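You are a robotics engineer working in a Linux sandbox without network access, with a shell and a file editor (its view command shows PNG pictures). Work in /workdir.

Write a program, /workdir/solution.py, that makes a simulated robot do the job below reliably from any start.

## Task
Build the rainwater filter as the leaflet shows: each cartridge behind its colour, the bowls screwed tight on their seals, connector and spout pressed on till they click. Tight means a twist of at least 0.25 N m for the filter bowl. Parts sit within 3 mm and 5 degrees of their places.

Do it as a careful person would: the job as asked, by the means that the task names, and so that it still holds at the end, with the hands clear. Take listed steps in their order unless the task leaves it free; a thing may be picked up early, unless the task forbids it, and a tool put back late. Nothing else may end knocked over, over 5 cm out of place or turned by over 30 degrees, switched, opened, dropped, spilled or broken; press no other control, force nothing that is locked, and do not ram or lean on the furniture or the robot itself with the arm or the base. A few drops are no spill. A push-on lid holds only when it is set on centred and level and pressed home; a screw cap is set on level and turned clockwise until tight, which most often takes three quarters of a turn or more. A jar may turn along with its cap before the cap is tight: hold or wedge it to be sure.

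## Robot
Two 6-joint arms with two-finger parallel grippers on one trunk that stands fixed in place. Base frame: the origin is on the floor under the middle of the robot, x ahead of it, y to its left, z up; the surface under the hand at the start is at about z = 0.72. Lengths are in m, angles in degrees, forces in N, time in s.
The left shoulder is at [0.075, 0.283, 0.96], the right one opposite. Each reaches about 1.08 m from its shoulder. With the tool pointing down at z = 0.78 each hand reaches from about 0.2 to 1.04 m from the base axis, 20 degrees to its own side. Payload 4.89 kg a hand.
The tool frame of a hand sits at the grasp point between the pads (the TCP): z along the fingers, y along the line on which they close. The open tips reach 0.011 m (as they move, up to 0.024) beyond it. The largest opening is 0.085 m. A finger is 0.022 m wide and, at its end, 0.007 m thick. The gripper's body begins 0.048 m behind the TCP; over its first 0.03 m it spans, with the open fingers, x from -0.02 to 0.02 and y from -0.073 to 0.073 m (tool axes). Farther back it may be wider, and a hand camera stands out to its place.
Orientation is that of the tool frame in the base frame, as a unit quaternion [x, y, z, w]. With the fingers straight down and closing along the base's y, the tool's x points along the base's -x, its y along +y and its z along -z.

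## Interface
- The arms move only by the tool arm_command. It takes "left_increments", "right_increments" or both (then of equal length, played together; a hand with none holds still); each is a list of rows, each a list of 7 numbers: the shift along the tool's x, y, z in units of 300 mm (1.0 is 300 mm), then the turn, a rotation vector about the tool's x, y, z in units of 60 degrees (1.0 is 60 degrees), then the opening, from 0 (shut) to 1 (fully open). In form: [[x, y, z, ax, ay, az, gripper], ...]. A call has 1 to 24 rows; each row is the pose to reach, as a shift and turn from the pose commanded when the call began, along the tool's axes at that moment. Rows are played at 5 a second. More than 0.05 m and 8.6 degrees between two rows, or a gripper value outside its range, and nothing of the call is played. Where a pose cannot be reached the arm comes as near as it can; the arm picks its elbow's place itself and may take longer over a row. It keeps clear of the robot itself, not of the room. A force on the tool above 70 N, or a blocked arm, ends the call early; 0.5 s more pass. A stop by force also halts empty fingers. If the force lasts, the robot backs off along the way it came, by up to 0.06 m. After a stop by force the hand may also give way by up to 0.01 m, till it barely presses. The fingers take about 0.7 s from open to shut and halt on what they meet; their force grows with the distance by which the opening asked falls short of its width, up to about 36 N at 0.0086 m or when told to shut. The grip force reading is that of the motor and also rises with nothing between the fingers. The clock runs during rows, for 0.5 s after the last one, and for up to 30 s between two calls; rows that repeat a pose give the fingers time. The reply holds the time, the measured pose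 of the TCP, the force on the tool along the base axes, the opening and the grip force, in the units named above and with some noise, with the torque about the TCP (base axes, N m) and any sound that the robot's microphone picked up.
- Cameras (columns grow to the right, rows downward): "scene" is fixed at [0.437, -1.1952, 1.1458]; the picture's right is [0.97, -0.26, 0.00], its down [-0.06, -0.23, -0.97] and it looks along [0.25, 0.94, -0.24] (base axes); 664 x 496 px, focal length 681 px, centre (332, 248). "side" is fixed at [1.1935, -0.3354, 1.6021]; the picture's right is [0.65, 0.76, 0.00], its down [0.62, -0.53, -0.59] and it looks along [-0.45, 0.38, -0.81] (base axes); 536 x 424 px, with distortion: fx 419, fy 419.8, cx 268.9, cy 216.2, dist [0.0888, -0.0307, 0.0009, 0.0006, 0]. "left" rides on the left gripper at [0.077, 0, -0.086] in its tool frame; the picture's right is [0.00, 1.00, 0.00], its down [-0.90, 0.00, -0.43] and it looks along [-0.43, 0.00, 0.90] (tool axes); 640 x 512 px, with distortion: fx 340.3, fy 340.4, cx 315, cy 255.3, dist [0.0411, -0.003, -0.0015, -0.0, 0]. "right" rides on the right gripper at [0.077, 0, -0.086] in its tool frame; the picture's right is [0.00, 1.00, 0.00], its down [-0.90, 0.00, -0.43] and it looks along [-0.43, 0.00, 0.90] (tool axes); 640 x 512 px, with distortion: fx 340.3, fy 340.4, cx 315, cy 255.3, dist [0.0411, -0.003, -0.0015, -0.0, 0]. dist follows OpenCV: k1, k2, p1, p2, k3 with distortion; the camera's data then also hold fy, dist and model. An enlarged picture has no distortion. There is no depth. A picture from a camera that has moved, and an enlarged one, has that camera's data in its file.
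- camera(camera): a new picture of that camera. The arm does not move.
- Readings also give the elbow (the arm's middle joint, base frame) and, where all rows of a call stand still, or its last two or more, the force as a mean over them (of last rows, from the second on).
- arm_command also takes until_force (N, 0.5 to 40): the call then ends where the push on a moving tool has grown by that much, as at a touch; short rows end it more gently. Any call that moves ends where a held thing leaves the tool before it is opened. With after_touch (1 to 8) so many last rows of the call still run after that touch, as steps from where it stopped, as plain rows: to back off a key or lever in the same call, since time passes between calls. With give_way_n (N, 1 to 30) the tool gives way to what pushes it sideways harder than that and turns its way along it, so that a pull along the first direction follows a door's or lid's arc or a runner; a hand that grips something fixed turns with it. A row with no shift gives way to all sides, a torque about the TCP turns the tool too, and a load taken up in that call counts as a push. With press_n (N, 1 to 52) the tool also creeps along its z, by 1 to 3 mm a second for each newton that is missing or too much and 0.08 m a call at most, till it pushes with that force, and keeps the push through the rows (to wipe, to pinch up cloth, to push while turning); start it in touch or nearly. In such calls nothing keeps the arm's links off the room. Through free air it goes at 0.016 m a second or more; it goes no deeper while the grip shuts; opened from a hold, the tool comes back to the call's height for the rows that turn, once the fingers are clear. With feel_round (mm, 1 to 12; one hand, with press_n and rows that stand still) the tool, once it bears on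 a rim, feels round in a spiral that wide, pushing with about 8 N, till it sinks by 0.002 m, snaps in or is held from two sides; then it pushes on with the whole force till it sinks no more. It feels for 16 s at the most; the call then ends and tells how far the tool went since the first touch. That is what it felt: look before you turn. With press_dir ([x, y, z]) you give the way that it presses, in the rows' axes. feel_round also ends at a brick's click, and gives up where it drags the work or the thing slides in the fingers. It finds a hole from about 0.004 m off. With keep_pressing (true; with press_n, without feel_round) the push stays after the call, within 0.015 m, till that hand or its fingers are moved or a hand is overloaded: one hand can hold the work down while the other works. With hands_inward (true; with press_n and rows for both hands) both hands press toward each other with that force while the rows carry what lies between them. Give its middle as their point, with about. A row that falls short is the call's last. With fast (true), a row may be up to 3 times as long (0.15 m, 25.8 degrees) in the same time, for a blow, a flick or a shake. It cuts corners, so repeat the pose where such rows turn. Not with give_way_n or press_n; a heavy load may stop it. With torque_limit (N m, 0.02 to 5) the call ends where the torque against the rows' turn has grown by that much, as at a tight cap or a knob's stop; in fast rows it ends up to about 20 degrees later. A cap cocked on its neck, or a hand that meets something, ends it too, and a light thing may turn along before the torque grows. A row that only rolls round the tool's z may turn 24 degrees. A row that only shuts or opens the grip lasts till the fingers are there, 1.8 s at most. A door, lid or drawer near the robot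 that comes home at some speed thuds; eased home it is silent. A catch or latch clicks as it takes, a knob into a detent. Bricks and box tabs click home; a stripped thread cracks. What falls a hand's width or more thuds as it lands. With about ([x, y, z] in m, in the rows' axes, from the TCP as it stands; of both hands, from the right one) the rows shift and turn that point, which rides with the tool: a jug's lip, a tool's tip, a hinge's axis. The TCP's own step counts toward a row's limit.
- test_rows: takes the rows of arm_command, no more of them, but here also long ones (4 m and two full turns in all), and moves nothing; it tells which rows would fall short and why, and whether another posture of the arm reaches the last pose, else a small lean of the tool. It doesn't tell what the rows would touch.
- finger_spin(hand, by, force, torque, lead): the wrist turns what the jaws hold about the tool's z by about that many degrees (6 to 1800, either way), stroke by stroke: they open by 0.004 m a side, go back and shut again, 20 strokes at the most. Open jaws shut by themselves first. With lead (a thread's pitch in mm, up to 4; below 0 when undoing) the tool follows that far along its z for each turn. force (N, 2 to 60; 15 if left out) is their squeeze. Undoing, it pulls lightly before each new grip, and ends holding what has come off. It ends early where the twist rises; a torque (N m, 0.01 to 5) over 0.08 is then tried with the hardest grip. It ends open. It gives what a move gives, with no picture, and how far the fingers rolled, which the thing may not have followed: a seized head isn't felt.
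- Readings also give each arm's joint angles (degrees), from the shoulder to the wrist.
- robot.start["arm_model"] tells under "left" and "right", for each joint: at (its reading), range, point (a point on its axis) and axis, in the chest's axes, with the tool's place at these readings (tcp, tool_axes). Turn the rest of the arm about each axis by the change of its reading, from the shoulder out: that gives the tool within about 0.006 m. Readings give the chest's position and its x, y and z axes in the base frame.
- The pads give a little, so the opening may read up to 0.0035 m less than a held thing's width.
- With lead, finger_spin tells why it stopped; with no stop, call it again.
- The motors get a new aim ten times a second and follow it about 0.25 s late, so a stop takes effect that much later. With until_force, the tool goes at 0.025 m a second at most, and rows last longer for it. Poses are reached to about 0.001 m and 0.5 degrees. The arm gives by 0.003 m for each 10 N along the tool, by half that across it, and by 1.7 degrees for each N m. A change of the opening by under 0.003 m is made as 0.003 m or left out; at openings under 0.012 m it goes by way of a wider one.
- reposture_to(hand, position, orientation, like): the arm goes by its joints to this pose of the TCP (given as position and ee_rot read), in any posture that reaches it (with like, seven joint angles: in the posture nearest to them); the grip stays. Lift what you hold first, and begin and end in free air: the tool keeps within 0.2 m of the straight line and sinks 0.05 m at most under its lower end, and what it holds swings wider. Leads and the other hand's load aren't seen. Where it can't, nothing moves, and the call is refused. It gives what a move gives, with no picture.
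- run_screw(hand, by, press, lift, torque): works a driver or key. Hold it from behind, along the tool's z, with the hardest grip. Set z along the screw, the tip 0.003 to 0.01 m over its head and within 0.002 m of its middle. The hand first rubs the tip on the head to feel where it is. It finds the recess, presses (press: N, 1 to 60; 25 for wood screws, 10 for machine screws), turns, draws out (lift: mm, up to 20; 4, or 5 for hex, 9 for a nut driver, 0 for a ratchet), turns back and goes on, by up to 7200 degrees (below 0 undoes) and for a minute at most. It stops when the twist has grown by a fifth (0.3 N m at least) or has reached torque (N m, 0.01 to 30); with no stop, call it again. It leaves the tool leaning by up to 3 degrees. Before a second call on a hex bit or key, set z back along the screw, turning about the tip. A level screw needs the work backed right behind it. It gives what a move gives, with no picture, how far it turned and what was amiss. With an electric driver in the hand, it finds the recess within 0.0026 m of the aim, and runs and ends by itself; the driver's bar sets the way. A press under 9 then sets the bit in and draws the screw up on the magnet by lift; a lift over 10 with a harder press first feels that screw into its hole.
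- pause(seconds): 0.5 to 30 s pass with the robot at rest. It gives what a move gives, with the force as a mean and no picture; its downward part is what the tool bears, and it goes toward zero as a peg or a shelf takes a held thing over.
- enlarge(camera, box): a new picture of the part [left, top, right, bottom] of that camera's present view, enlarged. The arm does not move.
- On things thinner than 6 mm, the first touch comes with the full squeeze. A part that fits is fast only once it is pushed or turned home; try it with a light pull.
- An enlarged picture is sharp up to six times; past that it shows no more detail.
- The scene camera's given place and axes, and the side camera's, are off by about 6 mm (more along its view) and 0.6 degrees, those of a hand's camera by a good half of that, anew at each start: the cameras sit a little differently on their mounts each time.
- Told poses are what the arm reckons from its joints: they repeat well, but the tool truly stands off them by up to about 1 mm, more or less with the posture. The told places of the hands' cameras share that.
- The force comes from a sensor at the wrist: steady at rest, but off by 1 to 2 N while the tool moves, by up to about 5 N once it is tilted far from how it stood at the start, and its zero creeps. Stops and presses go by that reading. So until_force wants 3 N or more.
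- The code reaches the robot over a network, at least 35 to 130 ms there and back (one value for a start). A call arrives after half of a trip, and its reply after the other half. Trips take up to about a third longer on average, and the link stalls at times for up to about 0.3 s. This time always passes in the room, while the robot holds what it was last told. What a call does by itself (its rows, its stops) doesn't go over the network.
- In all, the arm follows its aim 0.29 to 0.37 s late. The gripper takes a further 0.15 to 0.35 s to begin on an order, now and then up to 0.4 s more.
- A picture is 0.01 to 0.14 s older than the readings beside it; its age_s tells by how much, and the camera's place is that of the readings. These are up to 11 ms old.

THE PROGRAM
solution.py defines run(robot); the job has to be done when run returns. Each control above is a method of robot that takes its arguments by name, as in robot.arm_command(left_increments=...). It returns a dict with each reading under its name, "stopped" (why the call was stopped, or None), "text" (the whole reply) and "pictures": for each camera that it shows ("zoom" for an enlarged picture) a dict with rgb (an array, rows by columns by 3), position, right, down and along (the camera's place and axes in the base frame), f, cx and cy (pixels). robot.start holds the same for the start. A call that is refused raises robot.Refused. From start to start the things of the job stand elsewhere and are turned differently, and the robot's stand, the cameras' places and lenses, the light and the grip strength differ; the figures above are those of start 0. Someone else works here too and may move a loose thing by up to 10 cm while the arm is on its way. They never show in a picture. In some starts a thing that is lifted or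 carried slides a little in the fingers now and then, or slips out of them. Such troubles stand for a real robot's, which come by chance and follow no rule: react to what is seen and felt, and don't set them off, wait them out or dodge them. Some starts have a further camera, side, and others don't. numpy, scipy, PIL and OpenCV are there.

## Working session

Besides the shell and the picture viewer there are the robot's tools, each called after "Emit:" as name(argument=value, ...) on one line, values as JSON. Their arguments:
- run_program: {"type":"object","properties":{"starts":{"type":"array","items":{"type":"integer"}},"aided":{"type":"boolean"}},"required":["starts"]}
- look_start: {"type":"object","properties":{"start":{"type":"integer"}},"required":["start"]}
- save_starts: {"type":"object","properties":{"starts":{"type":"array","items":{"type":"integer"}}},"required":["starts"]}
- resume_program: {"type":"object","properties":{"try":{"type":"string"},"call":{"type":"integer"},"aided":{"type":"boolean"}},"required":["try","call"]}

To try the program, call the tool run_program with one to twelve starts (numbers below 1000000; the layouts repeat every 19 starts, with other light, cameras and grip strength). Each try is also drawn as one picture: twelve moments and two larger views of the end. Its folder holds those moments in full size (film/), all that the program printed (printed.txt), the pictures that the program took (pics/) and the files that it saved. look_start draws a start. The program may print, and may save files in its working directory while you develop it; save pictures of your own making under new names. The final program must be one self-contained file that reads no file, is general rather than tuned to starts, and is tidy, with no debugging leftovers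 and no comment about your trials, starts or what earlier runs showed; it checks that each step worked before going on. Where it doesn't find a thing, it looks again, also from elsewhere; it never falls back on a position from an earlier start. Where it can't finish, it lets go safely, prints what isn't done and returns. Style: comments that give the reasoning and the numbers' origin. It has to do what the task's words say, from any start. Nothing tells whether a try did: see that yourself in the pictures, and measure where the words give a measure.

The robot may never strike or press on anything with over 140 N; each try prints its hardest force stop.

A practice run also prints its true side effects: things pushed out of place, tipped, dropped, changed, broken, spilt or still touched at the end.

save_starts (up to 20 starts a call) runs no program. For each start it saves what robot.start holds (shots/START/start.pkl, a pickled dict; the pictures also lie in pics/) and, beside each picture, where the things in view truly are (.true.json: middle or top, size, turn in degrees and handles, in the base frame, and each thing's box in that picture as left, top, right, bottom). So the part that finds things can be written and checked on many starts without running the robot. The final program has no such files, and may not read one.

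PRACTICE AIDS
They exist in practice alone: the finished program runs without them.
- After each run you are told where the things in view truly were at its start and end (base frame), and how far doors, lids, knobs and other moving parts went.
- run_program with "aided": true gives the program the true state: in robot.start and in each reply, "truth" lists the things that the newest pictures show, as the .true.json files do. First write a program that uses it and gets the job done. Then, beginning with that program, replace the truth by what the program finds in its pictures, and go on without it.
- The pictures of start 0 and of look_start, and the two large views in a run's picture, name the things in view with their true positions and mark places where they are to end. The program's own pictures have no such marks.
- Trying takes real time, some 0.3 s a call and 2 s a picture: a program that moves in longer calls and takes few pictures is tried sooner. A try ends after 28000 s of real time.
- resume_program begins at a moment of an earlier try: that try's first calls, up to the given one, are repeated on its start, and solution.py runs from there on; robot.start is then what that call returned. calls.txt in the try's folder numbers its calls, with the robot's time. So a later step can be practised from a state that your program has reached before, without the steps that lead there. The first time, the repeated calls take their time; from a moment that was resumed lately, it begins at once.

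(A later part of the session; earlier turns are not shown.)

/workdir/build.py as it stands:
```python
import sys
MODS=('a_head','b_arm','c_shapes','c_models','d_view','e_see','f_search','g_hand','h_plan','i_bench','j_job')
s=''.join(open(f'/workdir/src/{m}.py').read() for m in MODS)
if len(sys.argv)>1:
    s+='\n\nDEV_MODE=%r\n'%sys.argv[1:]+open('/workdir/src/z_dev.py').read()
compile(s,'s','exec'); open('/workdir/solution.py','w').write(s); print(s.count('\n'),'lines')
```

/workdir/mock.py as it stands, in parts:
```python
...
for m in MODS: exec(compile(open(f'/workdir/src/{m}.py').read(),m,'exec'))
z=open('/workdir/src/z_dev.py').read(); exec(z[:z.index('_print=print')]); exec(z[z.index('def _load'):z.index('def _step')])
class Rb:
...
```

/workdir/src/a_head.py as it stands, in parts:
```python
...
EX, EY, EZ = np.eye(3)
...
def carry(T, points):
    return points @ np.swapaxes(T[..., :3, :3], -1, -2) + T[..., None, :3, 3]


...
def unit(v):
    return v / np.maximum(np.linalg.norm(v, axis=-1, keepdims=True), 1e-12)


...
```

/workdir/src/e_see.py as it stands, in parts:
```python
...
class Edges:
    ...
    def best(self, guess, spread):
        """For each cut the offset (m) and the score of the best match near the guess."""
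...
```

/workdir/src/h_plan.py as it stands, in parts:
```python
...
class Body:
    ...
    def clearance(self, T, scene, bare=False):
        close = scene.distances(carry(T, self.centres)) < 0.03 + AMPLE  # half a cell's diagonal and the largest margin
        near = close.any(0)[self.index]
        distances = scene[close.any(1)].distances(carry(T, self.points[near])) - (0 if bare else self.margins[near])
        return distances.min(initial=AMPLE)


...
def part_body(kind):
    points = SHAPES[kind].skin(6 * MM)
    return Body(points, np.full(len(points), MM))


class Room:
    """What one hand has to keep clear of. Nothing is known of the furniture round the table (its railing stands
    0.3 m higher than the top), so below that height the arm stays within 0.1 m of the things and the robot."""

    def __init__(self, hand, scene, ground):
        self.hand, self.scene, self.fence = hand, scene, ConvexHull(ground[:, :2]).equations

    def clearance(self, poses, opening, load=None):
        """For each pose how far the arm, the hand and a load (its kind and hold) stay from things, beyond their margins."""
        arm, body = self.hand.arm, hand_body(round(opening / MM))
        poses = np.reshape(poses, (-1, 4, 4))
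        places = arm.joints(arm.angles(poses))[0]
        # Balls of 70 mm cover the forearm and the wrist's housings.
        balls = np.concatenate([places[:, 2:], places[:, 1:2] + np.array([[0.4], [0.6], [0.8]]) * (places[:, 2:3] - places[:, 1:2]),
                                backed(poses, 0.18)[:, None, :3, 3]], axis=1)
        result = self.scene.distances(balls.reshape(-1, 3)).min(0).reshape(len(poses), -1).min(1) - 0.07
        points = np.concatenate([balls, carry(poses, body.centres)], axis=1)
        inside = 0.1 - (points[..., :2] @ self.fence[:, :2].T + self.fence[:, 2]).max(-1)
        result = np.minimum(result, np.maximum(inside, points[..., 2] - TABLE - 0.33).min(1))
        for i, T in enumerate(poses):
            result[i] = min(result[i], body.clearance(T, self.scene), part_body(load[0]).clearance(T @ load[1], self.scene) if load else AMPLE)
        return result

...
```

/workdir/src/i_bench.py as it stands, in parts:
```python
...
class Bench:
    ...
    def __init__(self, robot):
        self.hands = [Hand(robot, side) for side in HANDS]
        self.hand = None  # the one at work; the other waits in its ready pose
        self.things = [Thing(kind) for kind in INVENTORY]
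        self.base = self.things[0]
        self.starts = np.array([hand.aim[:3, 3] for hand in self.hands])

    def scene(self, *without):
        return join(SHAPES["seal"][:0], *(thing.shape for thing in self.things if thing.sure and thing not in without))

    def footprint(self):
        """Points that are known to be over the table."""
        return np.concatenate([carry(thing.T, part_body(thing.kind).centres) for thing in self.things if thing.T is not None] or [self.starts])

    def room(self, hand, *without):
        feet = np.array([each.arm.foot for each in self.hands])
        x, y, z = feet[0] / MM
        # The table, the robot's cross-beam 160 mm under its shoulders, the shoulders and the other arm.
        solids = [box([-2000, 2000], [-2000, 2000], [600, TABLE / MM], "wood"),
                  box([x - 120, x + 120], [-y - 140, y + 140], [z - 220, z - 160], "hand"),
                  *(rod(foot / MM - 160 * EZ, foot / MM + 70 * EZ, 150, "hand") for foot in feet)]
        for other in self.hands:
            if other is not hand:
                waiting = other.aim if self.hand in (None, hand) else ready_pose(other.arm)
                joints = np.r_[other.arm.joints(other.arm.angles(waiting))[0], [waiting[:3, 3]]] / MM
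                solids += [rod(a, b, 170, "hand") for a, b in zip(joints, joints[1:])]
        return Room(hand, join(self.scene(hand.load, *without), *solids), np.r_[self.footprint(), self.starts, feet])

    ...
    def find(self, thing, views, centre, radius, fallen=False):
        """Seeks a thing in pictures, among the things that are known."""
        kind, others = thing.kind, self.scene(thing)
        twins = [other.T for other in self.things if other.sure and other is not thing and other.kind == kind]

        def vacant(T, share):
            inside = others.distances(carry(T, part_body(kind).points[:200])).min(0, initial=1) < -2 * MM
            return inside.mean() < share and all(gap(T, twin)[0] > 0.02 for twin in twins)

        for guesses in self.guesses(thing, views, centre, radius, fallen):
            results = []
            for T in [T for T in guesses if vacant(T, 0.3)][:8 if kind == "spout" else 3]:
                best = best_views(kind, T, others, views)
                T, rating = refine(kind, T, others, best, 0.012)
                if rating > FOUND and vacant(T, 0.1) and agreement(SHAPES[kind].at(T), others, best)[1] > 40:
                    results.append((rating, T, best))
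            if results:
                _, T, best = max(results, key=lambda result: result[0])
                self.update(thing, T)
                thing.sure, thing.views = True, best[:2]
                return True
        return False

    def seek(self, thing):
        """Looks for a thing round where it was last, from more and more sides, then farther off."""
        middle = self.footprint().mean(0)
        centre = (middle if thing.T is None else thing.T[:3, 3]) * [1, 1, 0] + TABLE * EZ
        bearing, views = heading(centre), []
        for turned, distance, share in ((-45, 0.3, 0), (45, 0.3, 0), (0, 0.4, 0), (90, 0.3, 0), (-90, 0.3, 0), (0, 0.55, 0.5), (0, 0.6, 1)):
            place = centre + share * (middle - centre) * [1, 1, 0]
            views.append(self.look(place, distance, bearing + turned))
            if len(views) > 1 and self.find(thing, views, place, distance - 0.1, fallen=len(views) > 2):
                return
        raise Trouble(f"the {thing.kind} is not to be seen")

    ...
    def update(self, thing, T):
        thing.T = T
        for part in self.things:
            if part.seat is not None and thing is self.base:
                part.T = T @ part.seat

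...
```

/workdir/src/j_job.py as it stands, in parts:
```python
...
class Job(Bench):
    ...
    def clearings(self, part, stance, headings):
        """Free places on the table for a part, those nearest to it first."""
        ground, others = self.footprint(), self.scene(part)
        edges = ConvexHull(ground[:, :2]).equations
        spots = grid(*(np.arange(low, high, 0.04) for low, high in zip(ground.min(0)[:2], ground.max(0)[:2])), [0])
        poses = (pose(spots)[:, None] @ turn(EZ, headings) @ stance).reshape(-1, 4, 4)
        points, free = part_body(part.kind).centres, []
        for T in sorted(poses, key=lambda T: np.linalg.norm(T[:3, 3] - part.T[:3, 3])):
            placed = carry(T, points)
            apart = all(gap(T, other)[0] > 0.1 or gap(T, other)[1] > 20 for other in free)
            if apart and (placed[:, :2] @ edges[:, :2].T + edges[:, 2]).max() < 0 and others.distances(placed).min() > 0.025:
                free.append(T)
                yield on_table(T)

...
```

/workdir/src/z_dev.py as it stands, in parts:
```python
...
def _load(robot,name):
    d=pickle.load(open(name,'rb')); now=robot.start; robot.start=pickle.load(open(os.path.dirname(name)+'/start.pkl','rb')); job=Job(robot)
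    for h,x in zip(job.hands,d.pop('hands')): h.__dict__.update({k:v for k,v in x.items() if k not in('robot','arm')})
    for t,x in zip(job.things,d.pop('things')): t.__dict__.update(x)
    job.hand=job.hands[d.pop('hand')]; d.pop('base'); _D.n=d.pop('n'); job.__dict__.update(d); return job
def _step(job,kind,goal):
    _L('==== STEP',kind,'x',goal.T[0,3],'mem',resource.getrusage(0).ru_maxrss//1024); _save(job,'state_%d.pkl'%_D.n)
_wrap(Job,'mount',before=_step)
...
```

View /workdir/v/a.png

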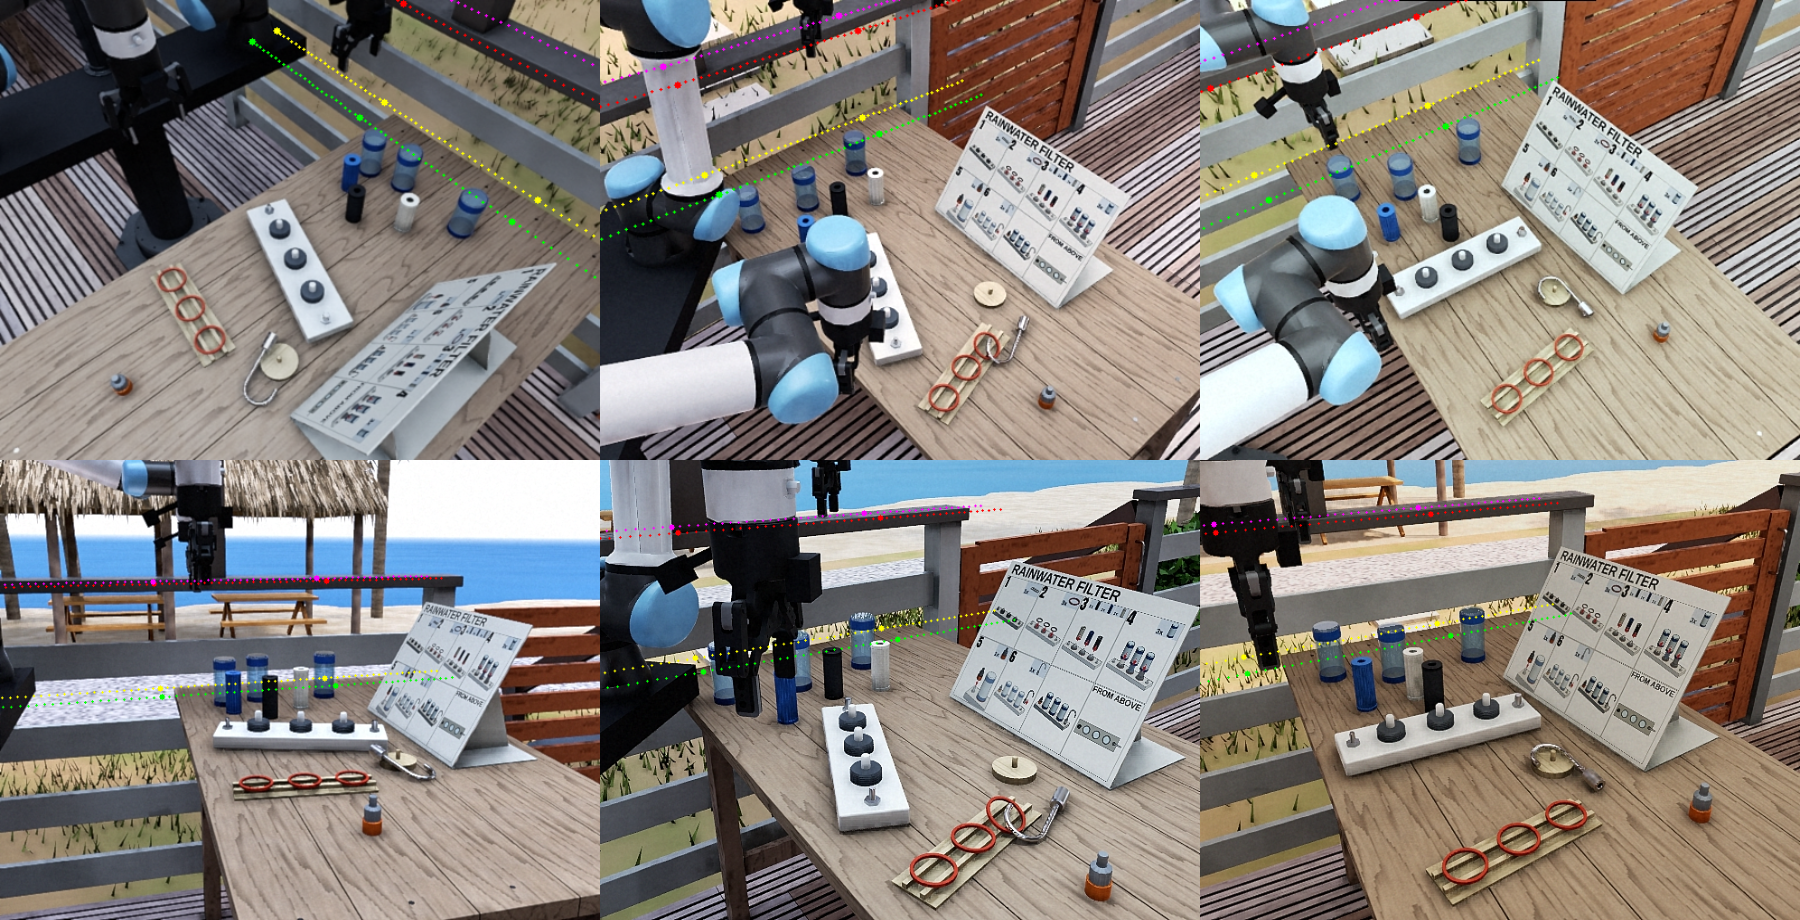

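```bash
cd /workdir; python3 - <<'E'
s=open('src/h_plan.py').read()
old=s[s.index('    """What one hand has to keep clear of.'):s.index('    def clearance(self, poses')]
new='''    """What one hand has to keep clear of. A railing, 0.3 m higher than the table, runs about 0.2 m beyond the things
    on the left. So below that height the arm keeps within 0.1 m of the ground that it knows, except to the right."""

    def __init__(self, hand, scene, ground):
        right = unit(np.cross(ground.mean(0), EZ))
        self.hand, self.scene, self.fence = hand, scene, ConvexHull(np.r_[ground, ground + 0.4 * right][:, :2]).equations

'''
s=s.replace(old,new); open('src/h_plan.py','w').write(s)
s=open('src/i_bench.py').read()
old=s[s.index('    def footprint(self'):s.index('    def room(self')]
s=s.replace(old,'')
s=s.replace('''for hand in self.hands])

    def scene''','''for hand in self.hands])
        self.ground = np.zeros((0, 3))  # the corners of the area in which things have been seen: there the table is sure to be

    def scene''')
s=s.replace("np.r_[self.footprint(), self.starts, feet]","np.r_[self.ground, self.starts, feet]")
s=s.replace("middle = self.footprint().mean(0)","middle = np.r_[self.ground, self.starts].mean(0)")
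s=s.replace('''                self.update(thing, T)
                thing.sure, thing.views = True, best[:2]
''','''                self.update(thing, T)
                thing.sure, thing.views = True, best[:2]
                ground = np.r_[self.ground, carry(T, part_body(kind).points)]
                self.ground = ground[ConvexHull(ground[:, :2]).vertices]
''')
open('src/i_bench.py','w').write(s)
s=open('src/j_job.py').read()
s=s.replace("ground, others = self.footprint(), self.scene(part)","ground, others = self.ground, self.scene(part)")
open('src/j_job.py','w').write(s)
s=open('src/z_dev.py').read()
s=s.replace("job.__dict__.update(d); return job","job.__dict__.update(d)\n    if not len(job.ground): job.ground=np.concatenate([carry(t.T,part_body(t.kind).centres) for t in job.things if t.sure])\n    return job")
open('src/z_dev.py','w').write(s)
E
timeout 500 python3 mock.py 0 2>&1 | tail -3 | cut -c1-900; python3 build.py full
```

```text
0 0  sea:r36(0,0) t3 sea:r37(0,0) sea:r36(0,0) whi:l35(8,8) blu:l2(0,0) bla:l1(0,0) bow:l37(8,8) [r0/330] bow:l27(0,0) [l0/330] bow:l12(0,0) [l0/330] con:r70(8,8) spo:r204(44,60) G(-4.3 20.0 58.8|h-78.0 t120.0) rows 1064 cpu 13
1793 lines
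```

Emit:
run_program(starts=[195,190,199,192], aided=true)

```text
start 195: the program ran to its end; ended at 297 s after 110 calls; force stops 0; side effects: none; picture: runs/015_start195/film.png
truly, at the start (base frame, m): filter base middle [0.695, 0.013, 0.754], turned 94.0 degrees; bowl seal middle [0.542, -0.261, 0.735], turned -83.0 degrees; white cartridge middle [0.783, 0.259, 0.77], turned 88.0 degrees; bowl seal middle [0.627, -0.25, 0.735], turned -83.0 degrees; blue cartridge middle [0.565, 0.186, 0.77], turned -54.0 degrees; bowl seal middle [0.711, -0.239, 0.735], turned -83.0 degrees; black cartridge middle [0.68, 0.278, 0.77], turned -68.0 degrees; filter bowl middle [0.585, 0.372, 0.78], turned -127.0 degrees; filter bowl middle [0.7, 0.371, 0.78], turned -119.0 degrees; filter bowl middle [0.859, 0.409, 0.78], turned -85.0 degrees; hose connector middle [0.779, -0.365, 0.748], turned 111.0 degrees; swivel spout middle [0.808, -0.149, 0.798], turned -93.0 degrees; seal rest middle [0.627, -0.25, 0.726], turned 7.0 degrees; spout stand middle [0.81, -0.124, 0.735], turned -93.0 degrees
truly, at the end (base frame, m): filter base middle [0.695, 0.013, 0.754], turned 94.0 degrees; bowl seal middle [0.7, -0.077, 0.76], turned -61.0 degrees; white cartridge middle [0.783, 0.259, 0.77], turned 88.0 degrees; bowl seal middle [0.689, 0.102, 0.752], turned -47.0 degrees; blue cartridge middle [0.565, 0.186, 0.77], turned -54.0 degrees; bowl seal middle [0.707, 0.016, 0.765], turned -58.0 degrees; black cartridge middle [0.68, 0.278, 0.77], turned -68.0 degrees; filter bowl middle [0.585, 0.372, 0.78], turned -127.0 degrees; filter bowl middle [0.7, 0.371, 0.78], turned -119.0 degrees; filter bowl middle [0.859, 0.409, 0.78], turned -85.0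 degrees; hose connector middle [0.779, -0.365, 0.748], turned 111.0 degrees; swivel spout middle [0.808, -0.149, 0.798], turned -93.0 degrees
seal: it slipped out of the fingers
seal: it slipped out of the fingers
seal: no hand can bring it there
seal: no hand can bring it there
seal: no hand can bring it there
seal: no hand can bring it there
seal: no hand can bring it there
seal: no hand can bring it there
seal: no hand can bring it there
giving up: the seal could not be fitted
not done: the seal at the blue label, the white cartridge, the black cartridge, the blue cartridge, the bowl at the white label, the bowl at the black label, the bowl at the blue label, the hose connector, the spout

start 190: the program ran to its end; ended at 326 s after 120 calls; force stops 0; side effects: none; picture: runs/015_start190/film.png
truly, at the start (base frame, m): filter base middle [0.761, 0.009, 0.754], turned 163.0 degrees; bowl seal middle [0.62, -0.218, 0.735], turned -96.0 degrees; white cartridge middle [0.833, 0.277, 0.77], turned -96.0 degrees; bowl seal middle [0.705, -0.226, 0.735], turned -96.0 degrees; blue cartridge middle [0.658, 0.27, 0.77], turned -127.0 degrees; bowl seal middle [0.79, -0.234, 0.735], turned -96.0 degrees; black cartridge middle [0.737, 0.209, 0.77], turned -87.0 degrees; filter bowl middle [0.648, 0.353, 0.78], turned -85.0 degrees; filter bowl middle [0.74, 0.378, 0.78], turned -66.0 degrees; filter bowl middle [0.924, 0.372, 0.78], turned -109.0 degrees; hose connector middle [0.761, -0.405, 0.748], turned -59.0 degrees; swivel spout middle [0.914, -0.188, 0.735], turned 21.0 degrees; seal rest middle [0.705, -0.226, 0.726], turned -6.0 degrees; spout stand middle [0.911, -0.157, 0.735], turned -85.0 degrees
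truly, at the end (base frame, m): filter base middle [0.761, 0.008, 0.754], turned 163.0 degrees; bowl seal middle [0.846, -0.017, 0.752], turned -68.0 degrees; white cartridge middle [0.833, 0.277, 0.77], turned -96.0 degrees; bowl seal middle [0.666, 0.029, 0.764], turned -163.0 degrees; blue cartridge middle [0.658, 0.27, 0.77], turned -127.0 degrees; bowl seal middle [0.754, 0.004, 0.764], turned -159.0 degrees; black cartridge middle [0.737, 0.209, 0.77], turned -87.0 degrees; filter bowl middle [0.648, 0.353, 0.78], turned -85.0 degrees; filter bowl middle [0.74, 0.378, 0.78], turned -66.0 degrees; filter bowl middle [0.924, 0.372, 0.78], turned -109.0 degrees; hose connector middle [0.761, -0.405, 0.748], turned -59.0 degrees; swivel spout middle [0.914, -0.188, 0.735], turned 21.0 degrees
seal: the fingers did not close on it
seal: it does not sit in its place
seal: no hand can bring it there
seal: no hand can bring it there
seal: no hand can bring it there
seal: no hand can bring it there
seal: no hand can bring it there
seal: no hand can bring it there
seal: no hand can bring it there
seal: no hand can bring it there
giving up: the seal could not be fitted
not done: the seal at the black label, the white cartridge, the blue cartridge, the black cartridge, the bowl at the white label, the bowl at the blue label, the bowl at the black label, the hose connector, the spout

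start 199: the program ran to its end; ended at 1248 s after 711 calls; force stops 0; side effects: none; picture: runs/015_start199/film.png
truly, at the start (base frame, m): filter base middle [0.699, -0.033, 0.754], turned -118.0 degrees; bowl seal middle [0.595, -0.284, 0.735], turned -98.0 degrees; white cartridge middle [0.877, 0.164, 0.77], turned -170.0 degrees; bowl seal middle [0.679, -0.296, 0.735], turned -98.0 degrees; blue cartridge middle [0.659, 0.202, 0.77], turned -59.0 degrees; bowl seal middle [0.763, -0.309, 0.735], turned -98.0 degrees; black cartridge middle [0.778, 0.271, 0.77], turned -66.0 degrees; filter bowl middle [0.633, 0.331, 0.78], turned -80.0 degrees; filter bowl middle [0.761, 0.346, 0.78], turned -83.0 degrees; filter bowl middle [0.891, 0.334, 0.78], turned -54.0 degrees; hose connector middle [0.924, -0.338, 0.748], turned 58.0 degrees; swivel spout middle [0.9, -0.227, 0.798], turned -88.0 degrees; seal rest middle [0.679, -0.296, 0.726], turned -8.0 degrees; spout stand middle [0.899, -0.202, 0.735], turned -88.0 degrees
truly, at the end (base frame, m): filter base middle [0.699, -0.033, 0.754], turned -118.0 degrees; bowl seal middle [0.699, -0.034, 0.752], turned -68.0 degrees; white cartridge middle [0.741, 0.046, 0.818], turned -169.0 degrees; bowl seal middle [0.657, -0.113, 0.752], turned -84.0 degrees; blue cartridge middle [0.698, -0.034, 0.818], turned -73.0 degrees; bowl seal middle [0.742, 0.045, 0.752], turned -67.0 degrees; black cartridge middle [0.656, -0.112, 0.818], turned -64.0 degrees; filter bowl middle [0.699, -0.033, 0.815], turned -115.0 degrees; filter bowl middle [0.656, -0.113, 0.815], turned -117.0 degrees; filter bowl middle [0.742, 0.046, 0.815], turned -75.0 degrees; hose connector middle [0.773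, 0.105, 0.784], turned 149.0 degrees; swivel spout middle [0.9, -0.227, 0.798], turned -88.0 degrees
seal: it slipped out of the fingers
connector: something has been moved
connector: something has been moved
connector: something has been moved
connector: it does not go on
connector: something has been moved
connector: something has been moved
spout: the spout is not where it was
spout: it lies otherwise than was thought
spout: the spout is not where it was
spout: the spout is not where it was
spout: the spout is not where it was
spout: the spout is not where it was
spout: the spout is not where it was
spout: the spout is not where it was
spout: the spout is not where it was
giving up: the spout could not be fitted
not done: the spout

start 192: the program ran to its end; ended at 906 s after 535 calls; force stops 0; side effects: none; picture: runs/015_start192/film.png
truly, at the start (base frame, m): filter base middle [0.579, 0.418, 0.754], turned 130.0 degrees; bowl seal middle [0.643, 0.138, 0.735], turned -46.0 degrees; white cartridge middle [0.53, 0.65, 0.77], turned -17.0 degrees; bowl seal middle [0.705, 0.197, 0.735], turned -46.0 degrees; blue cartridge middle [0.337, 0.547, 0.77], turned -31.0 degrees; bowl seal middle [0.766, 0.255, 0.735], turned -46.0 degrees; black cartridge middle [0.409, 0.625, 0.77], turned 35.0 degrees; filter bowl middle [0.258, 0.611, 0.78], turned -21.0 degrees; filter bowl middle [0.3, 0.699, 0.78], turned -39.0 degrees; filter bowl middle [0.434, 0.748, 0.78], turned -64.0 degrees; hose connector middle [0.899, 0.163, 0.748], turned 99.0 degrees; swivel spout middle [0.828, 0.357, 0.798], turned -27.0 degrees; seal rest middle [0.705, 0.197, 0.726], turned 44.0 degrees
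truly, at the end (base frame, m): filter base middle [0.579, 0.417, 0.754], turned 130.0 degrees; bowl seal middle [0.58, 0.418, 0.752], turned -23.0 degrees; white cartridge middle [0.637, 0.349, 0.818], turned -53.0 degrees; bowl seal middle [0.521, 0.486, 0.752], turned -23.0 degrees; blue cartridge middle [0.579, 0.418, 0.818], turned -66.0 degrees; bowl seal middle [0.637, 0.349, 0.752], turned -37.0 degrees; black cartridge middle [0.521, 0.487, 0.818], turned 14.0 degrees; filter bowl middle [0.256, 0.609, 0.78], turned -19.0 degrees; filter bowl middle [0.579, 0.417, 0.824], turned -104.0 degrees; filter bowl middle [0.637, 0.349, 0.815], turned -121.0 degrees; hose connector middle [0.899, 0.163, 0.748], turned 99.0 degrees; swivel spout middle [0.828, 0.357, 0.798], turned -27.0 degrees
bowl: it does not sit in its place
bowl: it does not go on
bowl: it does not go on
bowl: it does not go on
bowl: it does not go on
bowl: it does not go on
bowl: it does not go on
bowl: it does not go on
bowl: it does not go on
giving up: the bowl could not be fitted
not done: the bowl at the blue label, the bowl at the black label, the hose connector, the spout
```

```bash
cd /workdir; cat > lg.sh <<'E'
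#!/bin/bash
# lg.sh start from to [pattern to drop]
d=$(ls -d /workdir/runs/*_start$1 | tail -1)
awk -v a=$2 -v b=$3 '$1+0>=a && $1+0<=b' $d/log.txt | grep -vE "${4:-\. camera}" | sed -E 's/ +/ /g; s/\[ /[/g; s/ yaw -?0.0//; s/ tilt 0.0//; s/\|h0.0 t0.0//; s/until_force/uf/; s/the force on the tool changed by as much as was asked/TOUCH/; s/stopped: //; s/ Tz-?0.0[0-3]//' | cut -c1-${W:-170}
E
chmod +x lg.sh; ./lg.sh 195 33 92
```

```text
 33 100 . r 17 (779.4 -81.6 904.7|h126.1 t179.8) w85.2 F [0.3 0.3 0.1] 
 35 104 . r 16 (767.7 -154.1 903.8|h-143.5 t179.7) w85.2 F [0. 0.3 0.1] 
 36 104 refine spout [36, 34] rating 0.35 moved [-0.5 -0.1 0. ] (809.5 -124.1 732.0|h-92.9 t0.0) err [0.3 0.4 0.2] yaw 0.1
 36 104 refine spout [36, 34] rating 0.35 moved [-0.6 -0. 0. ] (809.4 -124.1 732.0|h-90.7 t0.0) err [1.1 0.4 0.2] yaw 2.3
 36 104 find spout True (809.5 -124.1 732.0|h-92.9 t0.0) err [0.3 0.4 0.2] yaw 0.1
 36 104 PLAN seal (542.5 -261.8 733.0) right cost 36 grip (-0.0 -26.5 26.0|h180.0 t180.0) way drop final
 37 111 . r 10 (541.8 -287.7 859.5|h179.9 t179.8) w14.7 F [0.6 -0.4 0.6] cpu4.2 
 38 111 refine seal [38] rating 0.78 moved [1.1 0.9 0. ] (543.6 -260.9 733.0) err [1.6 0.1 0.5]
 38 111 refine seal [38, 18, 16] rating 0.74 moved [-0.4 -0.3 0. ] (543.2 -261.1 733.0) err [1.2 -0.1 0.5]
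 39 113 . r 6 (543.0 -288.3 803.4|h179.9 t179.5) w14.7 F [0. -0.2 0.6] 
 40 113 refine seal [40] rating 0.77 moved [0.5 0.2 0. ] (543.7 -260.9 733.0) err [1.7 0.1 0.5]
 40 113 refine seal [40, 38, 18] rating 0.77 moved [-0.1 -0. 0. ] (543.6 -260.9 733.0) err [1.6 0.1 0.5]
 41 114 . r 3 (543.6 -287.4 799.2|h179.9 t179.8) w14.7 F [0.2 -0.2 0.5] 
 42 118 . r 13 {'uf': 4} (544.0 -286.8 759.1|h-179.5 t179.6) w14.7 F [0.2 -0.1 0.4] 
 44 119 . r 1 (544.0 -286.8 759.2|h-179.5 t179.6) w6.3 F [0.1 -0.1 0.5] 
 45 120 . r 1 (544.0 -286.8 759.2|h-179.5 t179.6) w6.3 F [-0.1 -0.2 0.7] 
 46 122 . r 6 (543.5 -286.5 799.7|h-179.5 t179.6) w6.3 F [0.3 0.1 -0.3] 
 47 125 . r 12 (710.1 -103.2 836.5|h-160.9 t179.5) w6.3 F [-0.1 -0.5 0.1] 
 48 125 refine base [48] rating 0.61 moved [-0.5 -0.1 0.2] (693.8 12.4 720.8|h93.6 t0.0) err [-1.2 -0.6 2.1] yaw -0.4
 48 125 refine base [48, 31, 28] rating 0.66 moved [0.7 0.3 -0.2] (694.5 12.7 720.6|h93.9 t0.0) err [-0.5 -0.3 1.9] yaw -0.1
 48 125 hold seal q0.86 w71 moved [0.6 0.1 -1. ] (701.9 -78.0 809.4|h18.6 t0.3) err [0.9 1. -0.1] tilt 1.0
 49 127 . r 3 (709.6 -102.6 825.1|h-160.9 t179.5) w6.3 F [0.7 -0.6 0.5] cpu0.7 
 50 130 . r 9 {'uf': 4} (708.8 -102.4 798.7|h-160.4 t179.7) w6.3 F [0.1 -0.2 1. ] 
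 51 131 . r 1 (708.8 -102.3 798.8|h-160.4 t179.7) w12.0 F [0.1 -0.1 1.1] 
 52 132 . r 1 (708.8 -102.4 798.8|h-160.4 t179.7) w12.0 F [0.1 -0.3 1.1] 
 53 134 . r 8 (708.0 -101.9 868.3|h-160.4 t179.7) w12.0 F [0.2 -0.5 -0.1] 
 54 134 seated seal q0.74 w68 off [1. 0.2 0.8] tilt 0.4 (700.7 -77.1 750.1|h18.9 t0.0) err [0.7 -0.1 -7.4] tilt 16.0
 54 134 ==== STEP seal x 0.09 mem 327
 54 134 PLAN seal (627.2 -250.6 733.0) right cost 37 grip (0.0 26.5 26.0|h180.0 t180.0) way drop final
 55 139 . r 7 (627.5 -224.1 859.2|h-179.7 t179.5) w14.7 F [0.4 0.2 0.6] cpu2.5 
 56 139 refine seal [56] rating 0.78 moved [0.4 0.5 0. ] (627.6 -250.1 733.0) err [0.6 -0.1 0.5]
 56 139 refine seal [56, 22, 18] rating 0.78 moved [-0.1 -0.1 0. ] (627.6 -250.1 733.0) err [0.6 -0.1 0.5]
 57 141 . r 6 (627.3 -223.3 803.9|h179.9 t179.9) w14.7 F [0. 0. 0.6] 
 58 141 refine seal [58] rating 0.75 moved [0.2 0.1 0. ] (627.8 -250.0 733.0) err [0.8 -0. 0.5]
 58 141 refine seal [58, 56, 22] rating 0.77 moved [-0.1 -0. 0. ] (627.7 -250.0 733.0) err [0.7 -0. 0.5]
 59 143 . r 3 (628.1 -223.9 799.5|h179.9 t179.9) w14.7 F [0.2 -0.2 1.2] 
 60 146 . r 13 {'uf': 4} (628.0 -223.4 759.3|h179.9 t179.9) w14.7 F [-0.1 -0.3 0.3] 
 62 148 . r 1 (628.3 -222.6 758.3|h179.9 t179.5) w6.3 F [0.5 -0.1 0.5] 
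 63 149 . r 1 (628.3 -222.6 758.3|h179.9 t179.5) w6.3 F [0.2 -0.3 0.6] 
 64 150 . r 6 (627.8 -223.3 798.9|h179.9 t179.5) w6.3 F [0.3 -0.2 0.2] 
 65 155 . r 19 (673.5 125.2 833.8|h-146.1 t179.6) w6.3 F [0.6 -0.1 0.4] 
 66 155 refine base [66] rating 0.67 moved [0.3 -0. -0.5] (694.8 12.7 720.0|h94.0 t0.0) err [-0.2 -0.3 1.3]
 66 155 refine base [66, 48, 31] rating 0.60 moved [-0.2 -0. 0.5] (694.6 12.6 720.5|h93.9 t0.0) err [-0.4 -0.4 1.8] yaw -0.1
 66 155 hold seal q0.85 w68 moved [0.7 0.5 0.6] (688.5 103.3 809.2|h34.1 t0.2) err [0.5 -0.7 0.7] tilt 2.0
 67 157 . r 3 (673.1 124.4 822.1|h-146.2 t179.7) w6.3 F [0.9 -0.1 0.8] cpu0.6 
 68 160 . r 9 {'uf': 4} (673.7 124.2 795.8|h-146.1 t179.3) w6.3 F [0.2 -0.7 0.8] 
 69 161 . r 1 (673.7 124.2 795.9|h-146.1 t179.3) w12.0 F [0. -0.4 0.6] 
 70 162 . r 1 (673.7 124.2 795.9|h-146.2 t179.3) w12.0 F [0. -0.6 0.6] 
 71 164 . r 8 (674.1 123.5 866.4|h-146.2 t179.3) w12.0 F [0.3 0.3 0.2] 
 72 164 seated seal q0.85 w66 off [0.6 -0.2 0.3] tilt 0.2 (688.4 102.4 750.0|h33.9 t0.0) err [-0.6 0.4 0.5]
 72 164 ==== STEP seal x 0.0 mem 327
 72 164 PLAN seal (711.6 -239.3 733.0) right cost 36 grip (-0.0 -26.5 26.0|h180.0 t180.0) way drop final
 73 169 . r 13 (711.8 -265.2 859.1|h180.0 t179.6) w14.7 F [0.5 -0.2 0.6] cpu1.0 
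 74 169 refine seal [74] rating 0.80 moved [0.5 0.3 0. ] (712.1 -239.0 733.0) err [1.1 0. 0.5]
 74 169 refine seal [74, 22, 20] rating 0.78 moved [-0.1 0. 0. ] (711.9 -239.0 733.0) err [0.9 0. 0.5]
 74 169 refine connector [74] rating 0.71 moved [0.5 0.2 0. ] (779.3 -365.2 720.0) err [0.3 -0.2 0.5]
 75 171 . r 6 (712.0 -265.0 803.9|h-180.0 t179.7) w14.7 F [0.4 0.3 1.1] 
 76 171 refine seal [76] rating 0.79 moved [0.3 0.5 0. ] (712.2 -238.5 733.0) err [1.2 0.5 0.5]
 76 171 refine seal [76, 74, 22] rating 0.78 moved [-0.1 -0.2 0. ] (712.1 -238.7 733.0) err [1.1 0.3 0.5]
 77 172 . r 3 (713.0 -265.7 798.5|h180.0 t179.7) w14.7 F [0.8 -0.3 1.2] 
 78 176 . r 12 {'uf': 4} (712.1 -265.5 759.8|h180.0 t179.7) w14.7 F [1.1 -0.6 0.7] 
 80 178 . r 1 (712.0 -265.4 759.6|h180.0 t179.6) w6.3 F [0.6 -0.3 0.5] 
 81 178 . r 1 (712.0 -265.4 759.6|h180.0 t179.6) w6.3 F [0.5 -0.4 0.2] 
 82 180 . r 6 (711.6 -265.2 799.8|h180.0 t179.7) w0.0 F [0.4 0.2 0.4] stopped in row 5 (right hand): the held thing left the tool
 82 180 PRINT seal: it slipped out of the fingers
 83 182 . r 6 (711.5 -265.3 839.4|h180.0 t179.7) w0.0 F [0.4 -0.5 0.1] 
 83 182 seek seal
 84 185 . r 12 (689.7 -191.0 904.8|h116.4 t179.7) w85.2 F [0.8 -0.6 0.4] 
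 86 189 . r 16 (664.5 -261.0 904.3|h-153.3 t179.8) w85.2 F [0.5 0.2 0.6] 
 87 189 refine seal [87, 85] rating 0.73 moved [0.2 -0.4 0. ] (684.5 -239.1 733.0) err [0.5 -0.1 0.5]
 87 189 refine seal [85, 87] rating 0.25 moved [-4. 10.1 0. ] (682.8 -231.1 720.0) err [-1.2 7.9 -12.5]
 87 189 refine seal [87, 85] rating 0.76 moved [4.7 -0.2 -14.4] (684.0 -238.9 735.1|h0.0 t1.5) err [0.1 0.1 2.6]
 87 189 find seal True (684.0 -238.9 735.1|h0.0 t1.5) err [0.1 0.1 2.6]
 87 189 PLAN seal (684.0 -238.9 735.1|h0.0 t1.5) right cost 32 grip (-6.9 25.6 26.0|h-165.0 t180.0) way drop final
 88 193 . r 4 (680.6 -214.7 861.5|h-165.4 t178.5) w15.3 F [0.6 0. 0.7] cpu2.1 
 89 193 refine seal [89] rating 0.78 moved [0.8 -0. -2.1] (684.9 -238.9 733.0) err [0.9 0.1 0.5]
 89 193 refine seal [89, 87, 85] rating 0.75 moved [-0.2 -0.1 0. ] (684.7 -239.0 733.0) err [0.7 0. 0.5]
 89 193 refine connector [89] rating 0.73 moved [0.3 0.9 0. ] (779.1 -364.5 720.0) err [0.1 0.5 0.5]
 90 195 . r 6 (677.8 -213.5 804.4|h-164.9 t179.8) w15.3 F [0.5 -0.2 1. ] 
 91 195 refine seal [91] rating 0.77 moved [0.5 -0. 0. ] (685.2 -239.0 733.0) err [1.2 -0. 0.5]
 91 195 refine seal [91, 89, 87] rating 0.77 moved [-0.2 0.1 0. ] (684.9 -238.9 733.0) err [0.9 0.1 0.5]
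 92 197 . r 3 (677.8 -213.6 798.7|h-164.9 t179.8) w15.3 F [0.3 0. 0.9] 
```

```bash
cd /workdir; ./lg.sh 195 93 120 '\. camera|refine' | head -30; echo; ./lg.sh 190 40 120 '\. camera|refine (seal|conn|spout)|\. [rl] (1|3|6|8) ' | head -50
```

```text
 93 200 . r 12 {'uf': 4} (678.1 -213.3 759.2|h-164.9 t179.7) w15.3 F [0.7 -0.1 0.7] 
 95 202 . r 1 (678.1 -213.3 759.4|h-164.9 t179.7) w6.3 F [0.6 0.2 0.7] 
 96 203 . r 1 (678.1 -213.3 759.3|h-164.9 t179.7) w6.3 F [0.8 0. 1.1] 
 97 204 . r 6 (678.0 -213.2 799.0|h-164.9 t179.7) w6.3 F [0.3 0.1 0. ] 
 98 208 . r 15 (686.0 37.9 836.4|h-161.0 t179.5) w6.3 F [0.5 -0.6 1.1] 
 99 208 hold seal q0.87 w69 moved [0.3 0.1 0.8] (694.9 12.8 811.0|h3.9 t0.3) err [0.9 -0.2 0.5] tilt 1.0
 100 210 . r 3 (685.9 38.1 823.0|h-161.0 t179.5) w0.0 F [0.2 0.2 0.9] cpu0.8 stopped in row 3 (right hand): the held thing left the tool
 100 210 PRINT seal: it slipped out of the fingers
 101 212 . r 6 (686.2 38.1 862.9|h-161.0 t179.5) w0.0 F [0.6 -0.1 0.4] 
 101 212 seek seal
 102 215 . r 12 (657.9 50.4 904.6|h136.2 t179.9) w84.9 F [0.4 -0.4 0.3] 
 104 219 . r 15 (657.5 -23.8 904.1|h-134.2 t179.9) w84.9 F [0.6 0.5 0.7] 
 105 219 find seal True (706.5 15.2 762.8|h-2.5 t24.0) err [0.5 -0.5 0.1] tilt 25.0
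 105 219 PRINT seal: no hand can bring it there
 106 241 . r 1 (657.5 -23.8 904.0|h-134.2 t179.9) w84.9 F [0.5 0.2 0.8] cpu20.4 
 107 242 . r 1 (657.5 -23.8 904.0|h-134.2 t179.9) w84.9 F [0.5 0.2 0.7] 
 108 244 . r 6 (657.4 -23.8 944.1|h-134.2 t179.9) w84.9 F [0.6 -0.1 0. ] 
 108 244 PRINT seal: no hand can bring it there
 109 263 . r 6 (657.5 -23.1 984.2|h-134.2 t179.9) w84.9 F [0. -0.1 -0.3] cpu17.6 
 109 263 PRINT seal: no hand can bring it there
 109 263 PRINT seal: no hand can bring it there
 109 263 PRINT seal: no hand can bring it there
 109 263 PRINT seal: no hand can bring it there
 109 263 PRINT seal: no hand can bring it there
 109 263 PRINT giving up: the seal could not be fitted
 110 297 . r 17 (420.3 -450.5 1149.5|h-179.8 t169.9) w84.9 F [1.2 0.3 0.5] cpu98.2 
 110 297 PRINT not done: the seal at the blue label, the white cartridge, the black cartridge, the blue cartridge, the bowl at the white label, the bowl at the black labe
 110 297 END real 739 cpu 187

 42 122 . r 12 {'uf': 4} (620.5 -243.7 759.4|h-179.9 t179.8) w15.2 F [0.1 0.4 0.6] 
 47 127 PRINT seal: the fingers did not close on it
 50 131 seek seal
 51 134 . r 12 (597.4 -170.5 904.6|h115.8 t179.9) w84.7 F [0.5 -0.1 0.4] 
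 53 138 . r 15 (573.2 -238.4 903.6|h-154.5 t179.7) w84.7 F [0.3 0.3 0.3] 
 54 138 find seal True (620.7 -235.4 732.5|h0.2 t24.2) err [-0.4 -0.5 -0.3] tilt 25.0
 54 138 PLAN seal (620.7 -235.4 732.5|h0.2 t24.2) right cost 53 grip (6.9 25.6 23.6|h165.0 t180.0) way drop final
 55 144 . r 10 (623.6 -262.9 856.4|h166.8 t156.1) w15.6 F [-0.6 0.7 1.1] Tz-0.05 cpu3.7 
 56 144 refine base [56] rating 0.64 moved [-0.4 0.1 -0.7] (759.6 8.2 719.8|h163.4 t0.0) err [-1.4 -0.8 1.1] yaw 0.4
 60 151 . r 12 {'uf': 4} (626.7 -222.4 764.7|h166.6 t154.9) w15.6 F [-0.1 0.2 2. ] 
 65 159 . r 15 (841.5 6.8 833.8|h-167.3 t179.7) w6.4 F [0.3 0. 0.2] 
 66 159 refine base [66] rating 0.78 moved [-0.3 0.7 -1.5] (759.7 8.8 719.0|h163.2 t0.0) err [-1.3 -0.2 0.3] yaw 0.2
 66 159 hold seal q0.87 w65 moved [1.3 0.4 -0.2] (847.7 -18.8 810.1|h27.6 t0.2) err [-0.3 0.2 -1.4]
 68 163 . r 9 {'uf': 4} (839.8 8.4 793.3|h-166.4 t180.0) w6.4 F [0.1 0. 0.8] 
 72 168 seated seal q0.50 w58 off [1.3 -0.5 0.5] tilt 0.7 (845.9 -17.2 748.5|h28.2 t0.0) err [-1.1 0.8 -9. ] tilt 14.0
 72 168 ==== STEP seal x 0.0 mem 328
 72 168 PLAN seal (789.5 -234.0 731.0|h0.0 t0.4) right cost 81 grip (-27.3 0.6 25.1|h-105.0 t164.0) way drop final
 73 174 . r 12 (754.9 -260.0 852.5|h-105.3 t163.6) w14.7 F [0.5 0.7 1. ] cpu3.1 
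 74 174 refine rest [74] rating 0.49 moved [-0.5 -1.2 0. ] (703.7 -226.1 720.0|h174.5 t0.0) err [-1.3 -0.1 0.5] yaw -179.5
 78 181 . r 12 {'uf': 4} (762.1 -232.9 758.4|h-105.3 t164.0) w14.7 F [0.4 0.2 1.4] 
 83 188 . r 12 (740.3 29.1 834.3|h-151.5 t163.7) w4.8 F [-0.2 -0.1 0.8] 
 84 188 refine base [84] rating 0.60 moved [-0.5 -1.2 0.7] (759.2 7.6 719.7|h163.0 t0.0) err [-1.8 -0.4 1. ]
 84 188 refine base [84, 66] rating 0.57 moved [0.4 0.8 -0.8] (759.6 8.4 718.9|h163.1 t0.0) err [-1.4 0.4 0.2] yaw 0.1
 84 188 hold seal q0.22 w85 moved [0. 0. 0.] (758.5 9.0 808.4|h-46.3 t0.5) err [5.5 5. 2.9] tilt 8.0
 86 193 . r 9 {'uf': 4} (741.4 29.6 796.6|h-152.1 t163.8) w4.4 F [-1.3 1.9 4.1] Tz0.07 
 90 198 seated seal q0.64 w54 off [-1.6 -1.8 -0.8] tilt 1.9 (759.6 8.4 748.4|h-46.9 t0.0) err [5.6 4.4 -13.1] tilt 24.0
 90 198 ==== STEP seal x 0.09 mem 328
 90 198 PLAN seal (704.6 -225.7 731.2|h0.0 t0.6) right cost 81 grip (-27.3 0.6 25.1|h-105.0 t164.0) way drop final
 91 202 . r 11 (670.4 -253.1 852.3|h-105.3 t163.8) w14.7 F [0. 0.3 1.1] cpu1.6 
 92 202 refine rest [92] rating 0.55 moved [0.7 -2.1 0. ] (705.0 -227.0 720.0|h174.3 t0.0) err [-0. -1. 0.5] yaw -179.7
 96 209 . r 12 {'uf': 4} (677.4 -224.5 758.7|h-105.2 t164.2) w14.7 F [-0.3 -0.1 1.4] 
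 101 217 . r 13 (654.4 54.3 835.4|h-151.9 t163.7) w4.4 F [0.3 0. 0.9] 
 102 217 refine base [102] rating 0.56 moved [-1.2 -0.8 1. ] (758.4 7.6 720.0|h163.1 t0.0) err [-2.6 -0.4 1.3] yaw 0.1
 102 217 refine base [102, 84, 66] rating 0.52 moved [0.1 0.1 -0.1] (758.5 7.7 719.9|h163.1 t0.0) err [-2.5 -0.3 1.2] yaw 0.1
 102 217 hold seal q0.14 w86 moved [0. 0. 0.] (672.5 34.0 809.2|h-46.6 t0.5) err [6.5 4. 2.7] tilt 8.0
 104 222 . r 9 {'uf': 4} (654.8 54.6 797.3|h-152.4 t164.2) w4.0 F [-1. 1.5 3.2] Tz0.04 
 108 226 PRINT seal: it does not sit in its place
 111 230 seek seal
 112 234 . r 13 (634.9 69.9 903.5|h138.2 t179.8) w84.7 F [0.1 0.4 0.3] 
 114 238 . r 15 (636.9 -4.1 904.4|h-132.2 t179.7) w84.7 F [0.6 0.1 0.5] 
 115 238 find seal True (666.1 30.0 761.1|h-1.6 t19.9) err [-0.6 0.5 -0.6] tilt 24.0
 115 238 PRINT seal: no hand can bring it there
 118 263 PRINT seal: no hand can bring it there
 119 292 PRINT seal: no hand can bring it there
 119 292 PRINT seal: no hand can bring it there
 119 292 PRINT seal: no hand can bring it there
 119 292 PRINT seal: no hand can bring it there
 119 292 PRINT seal: no hand can bring it there
 119 292 PRINT seal: no hand can bring it there
 119 292 PRINT giving up: the seal could not be fitted
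```

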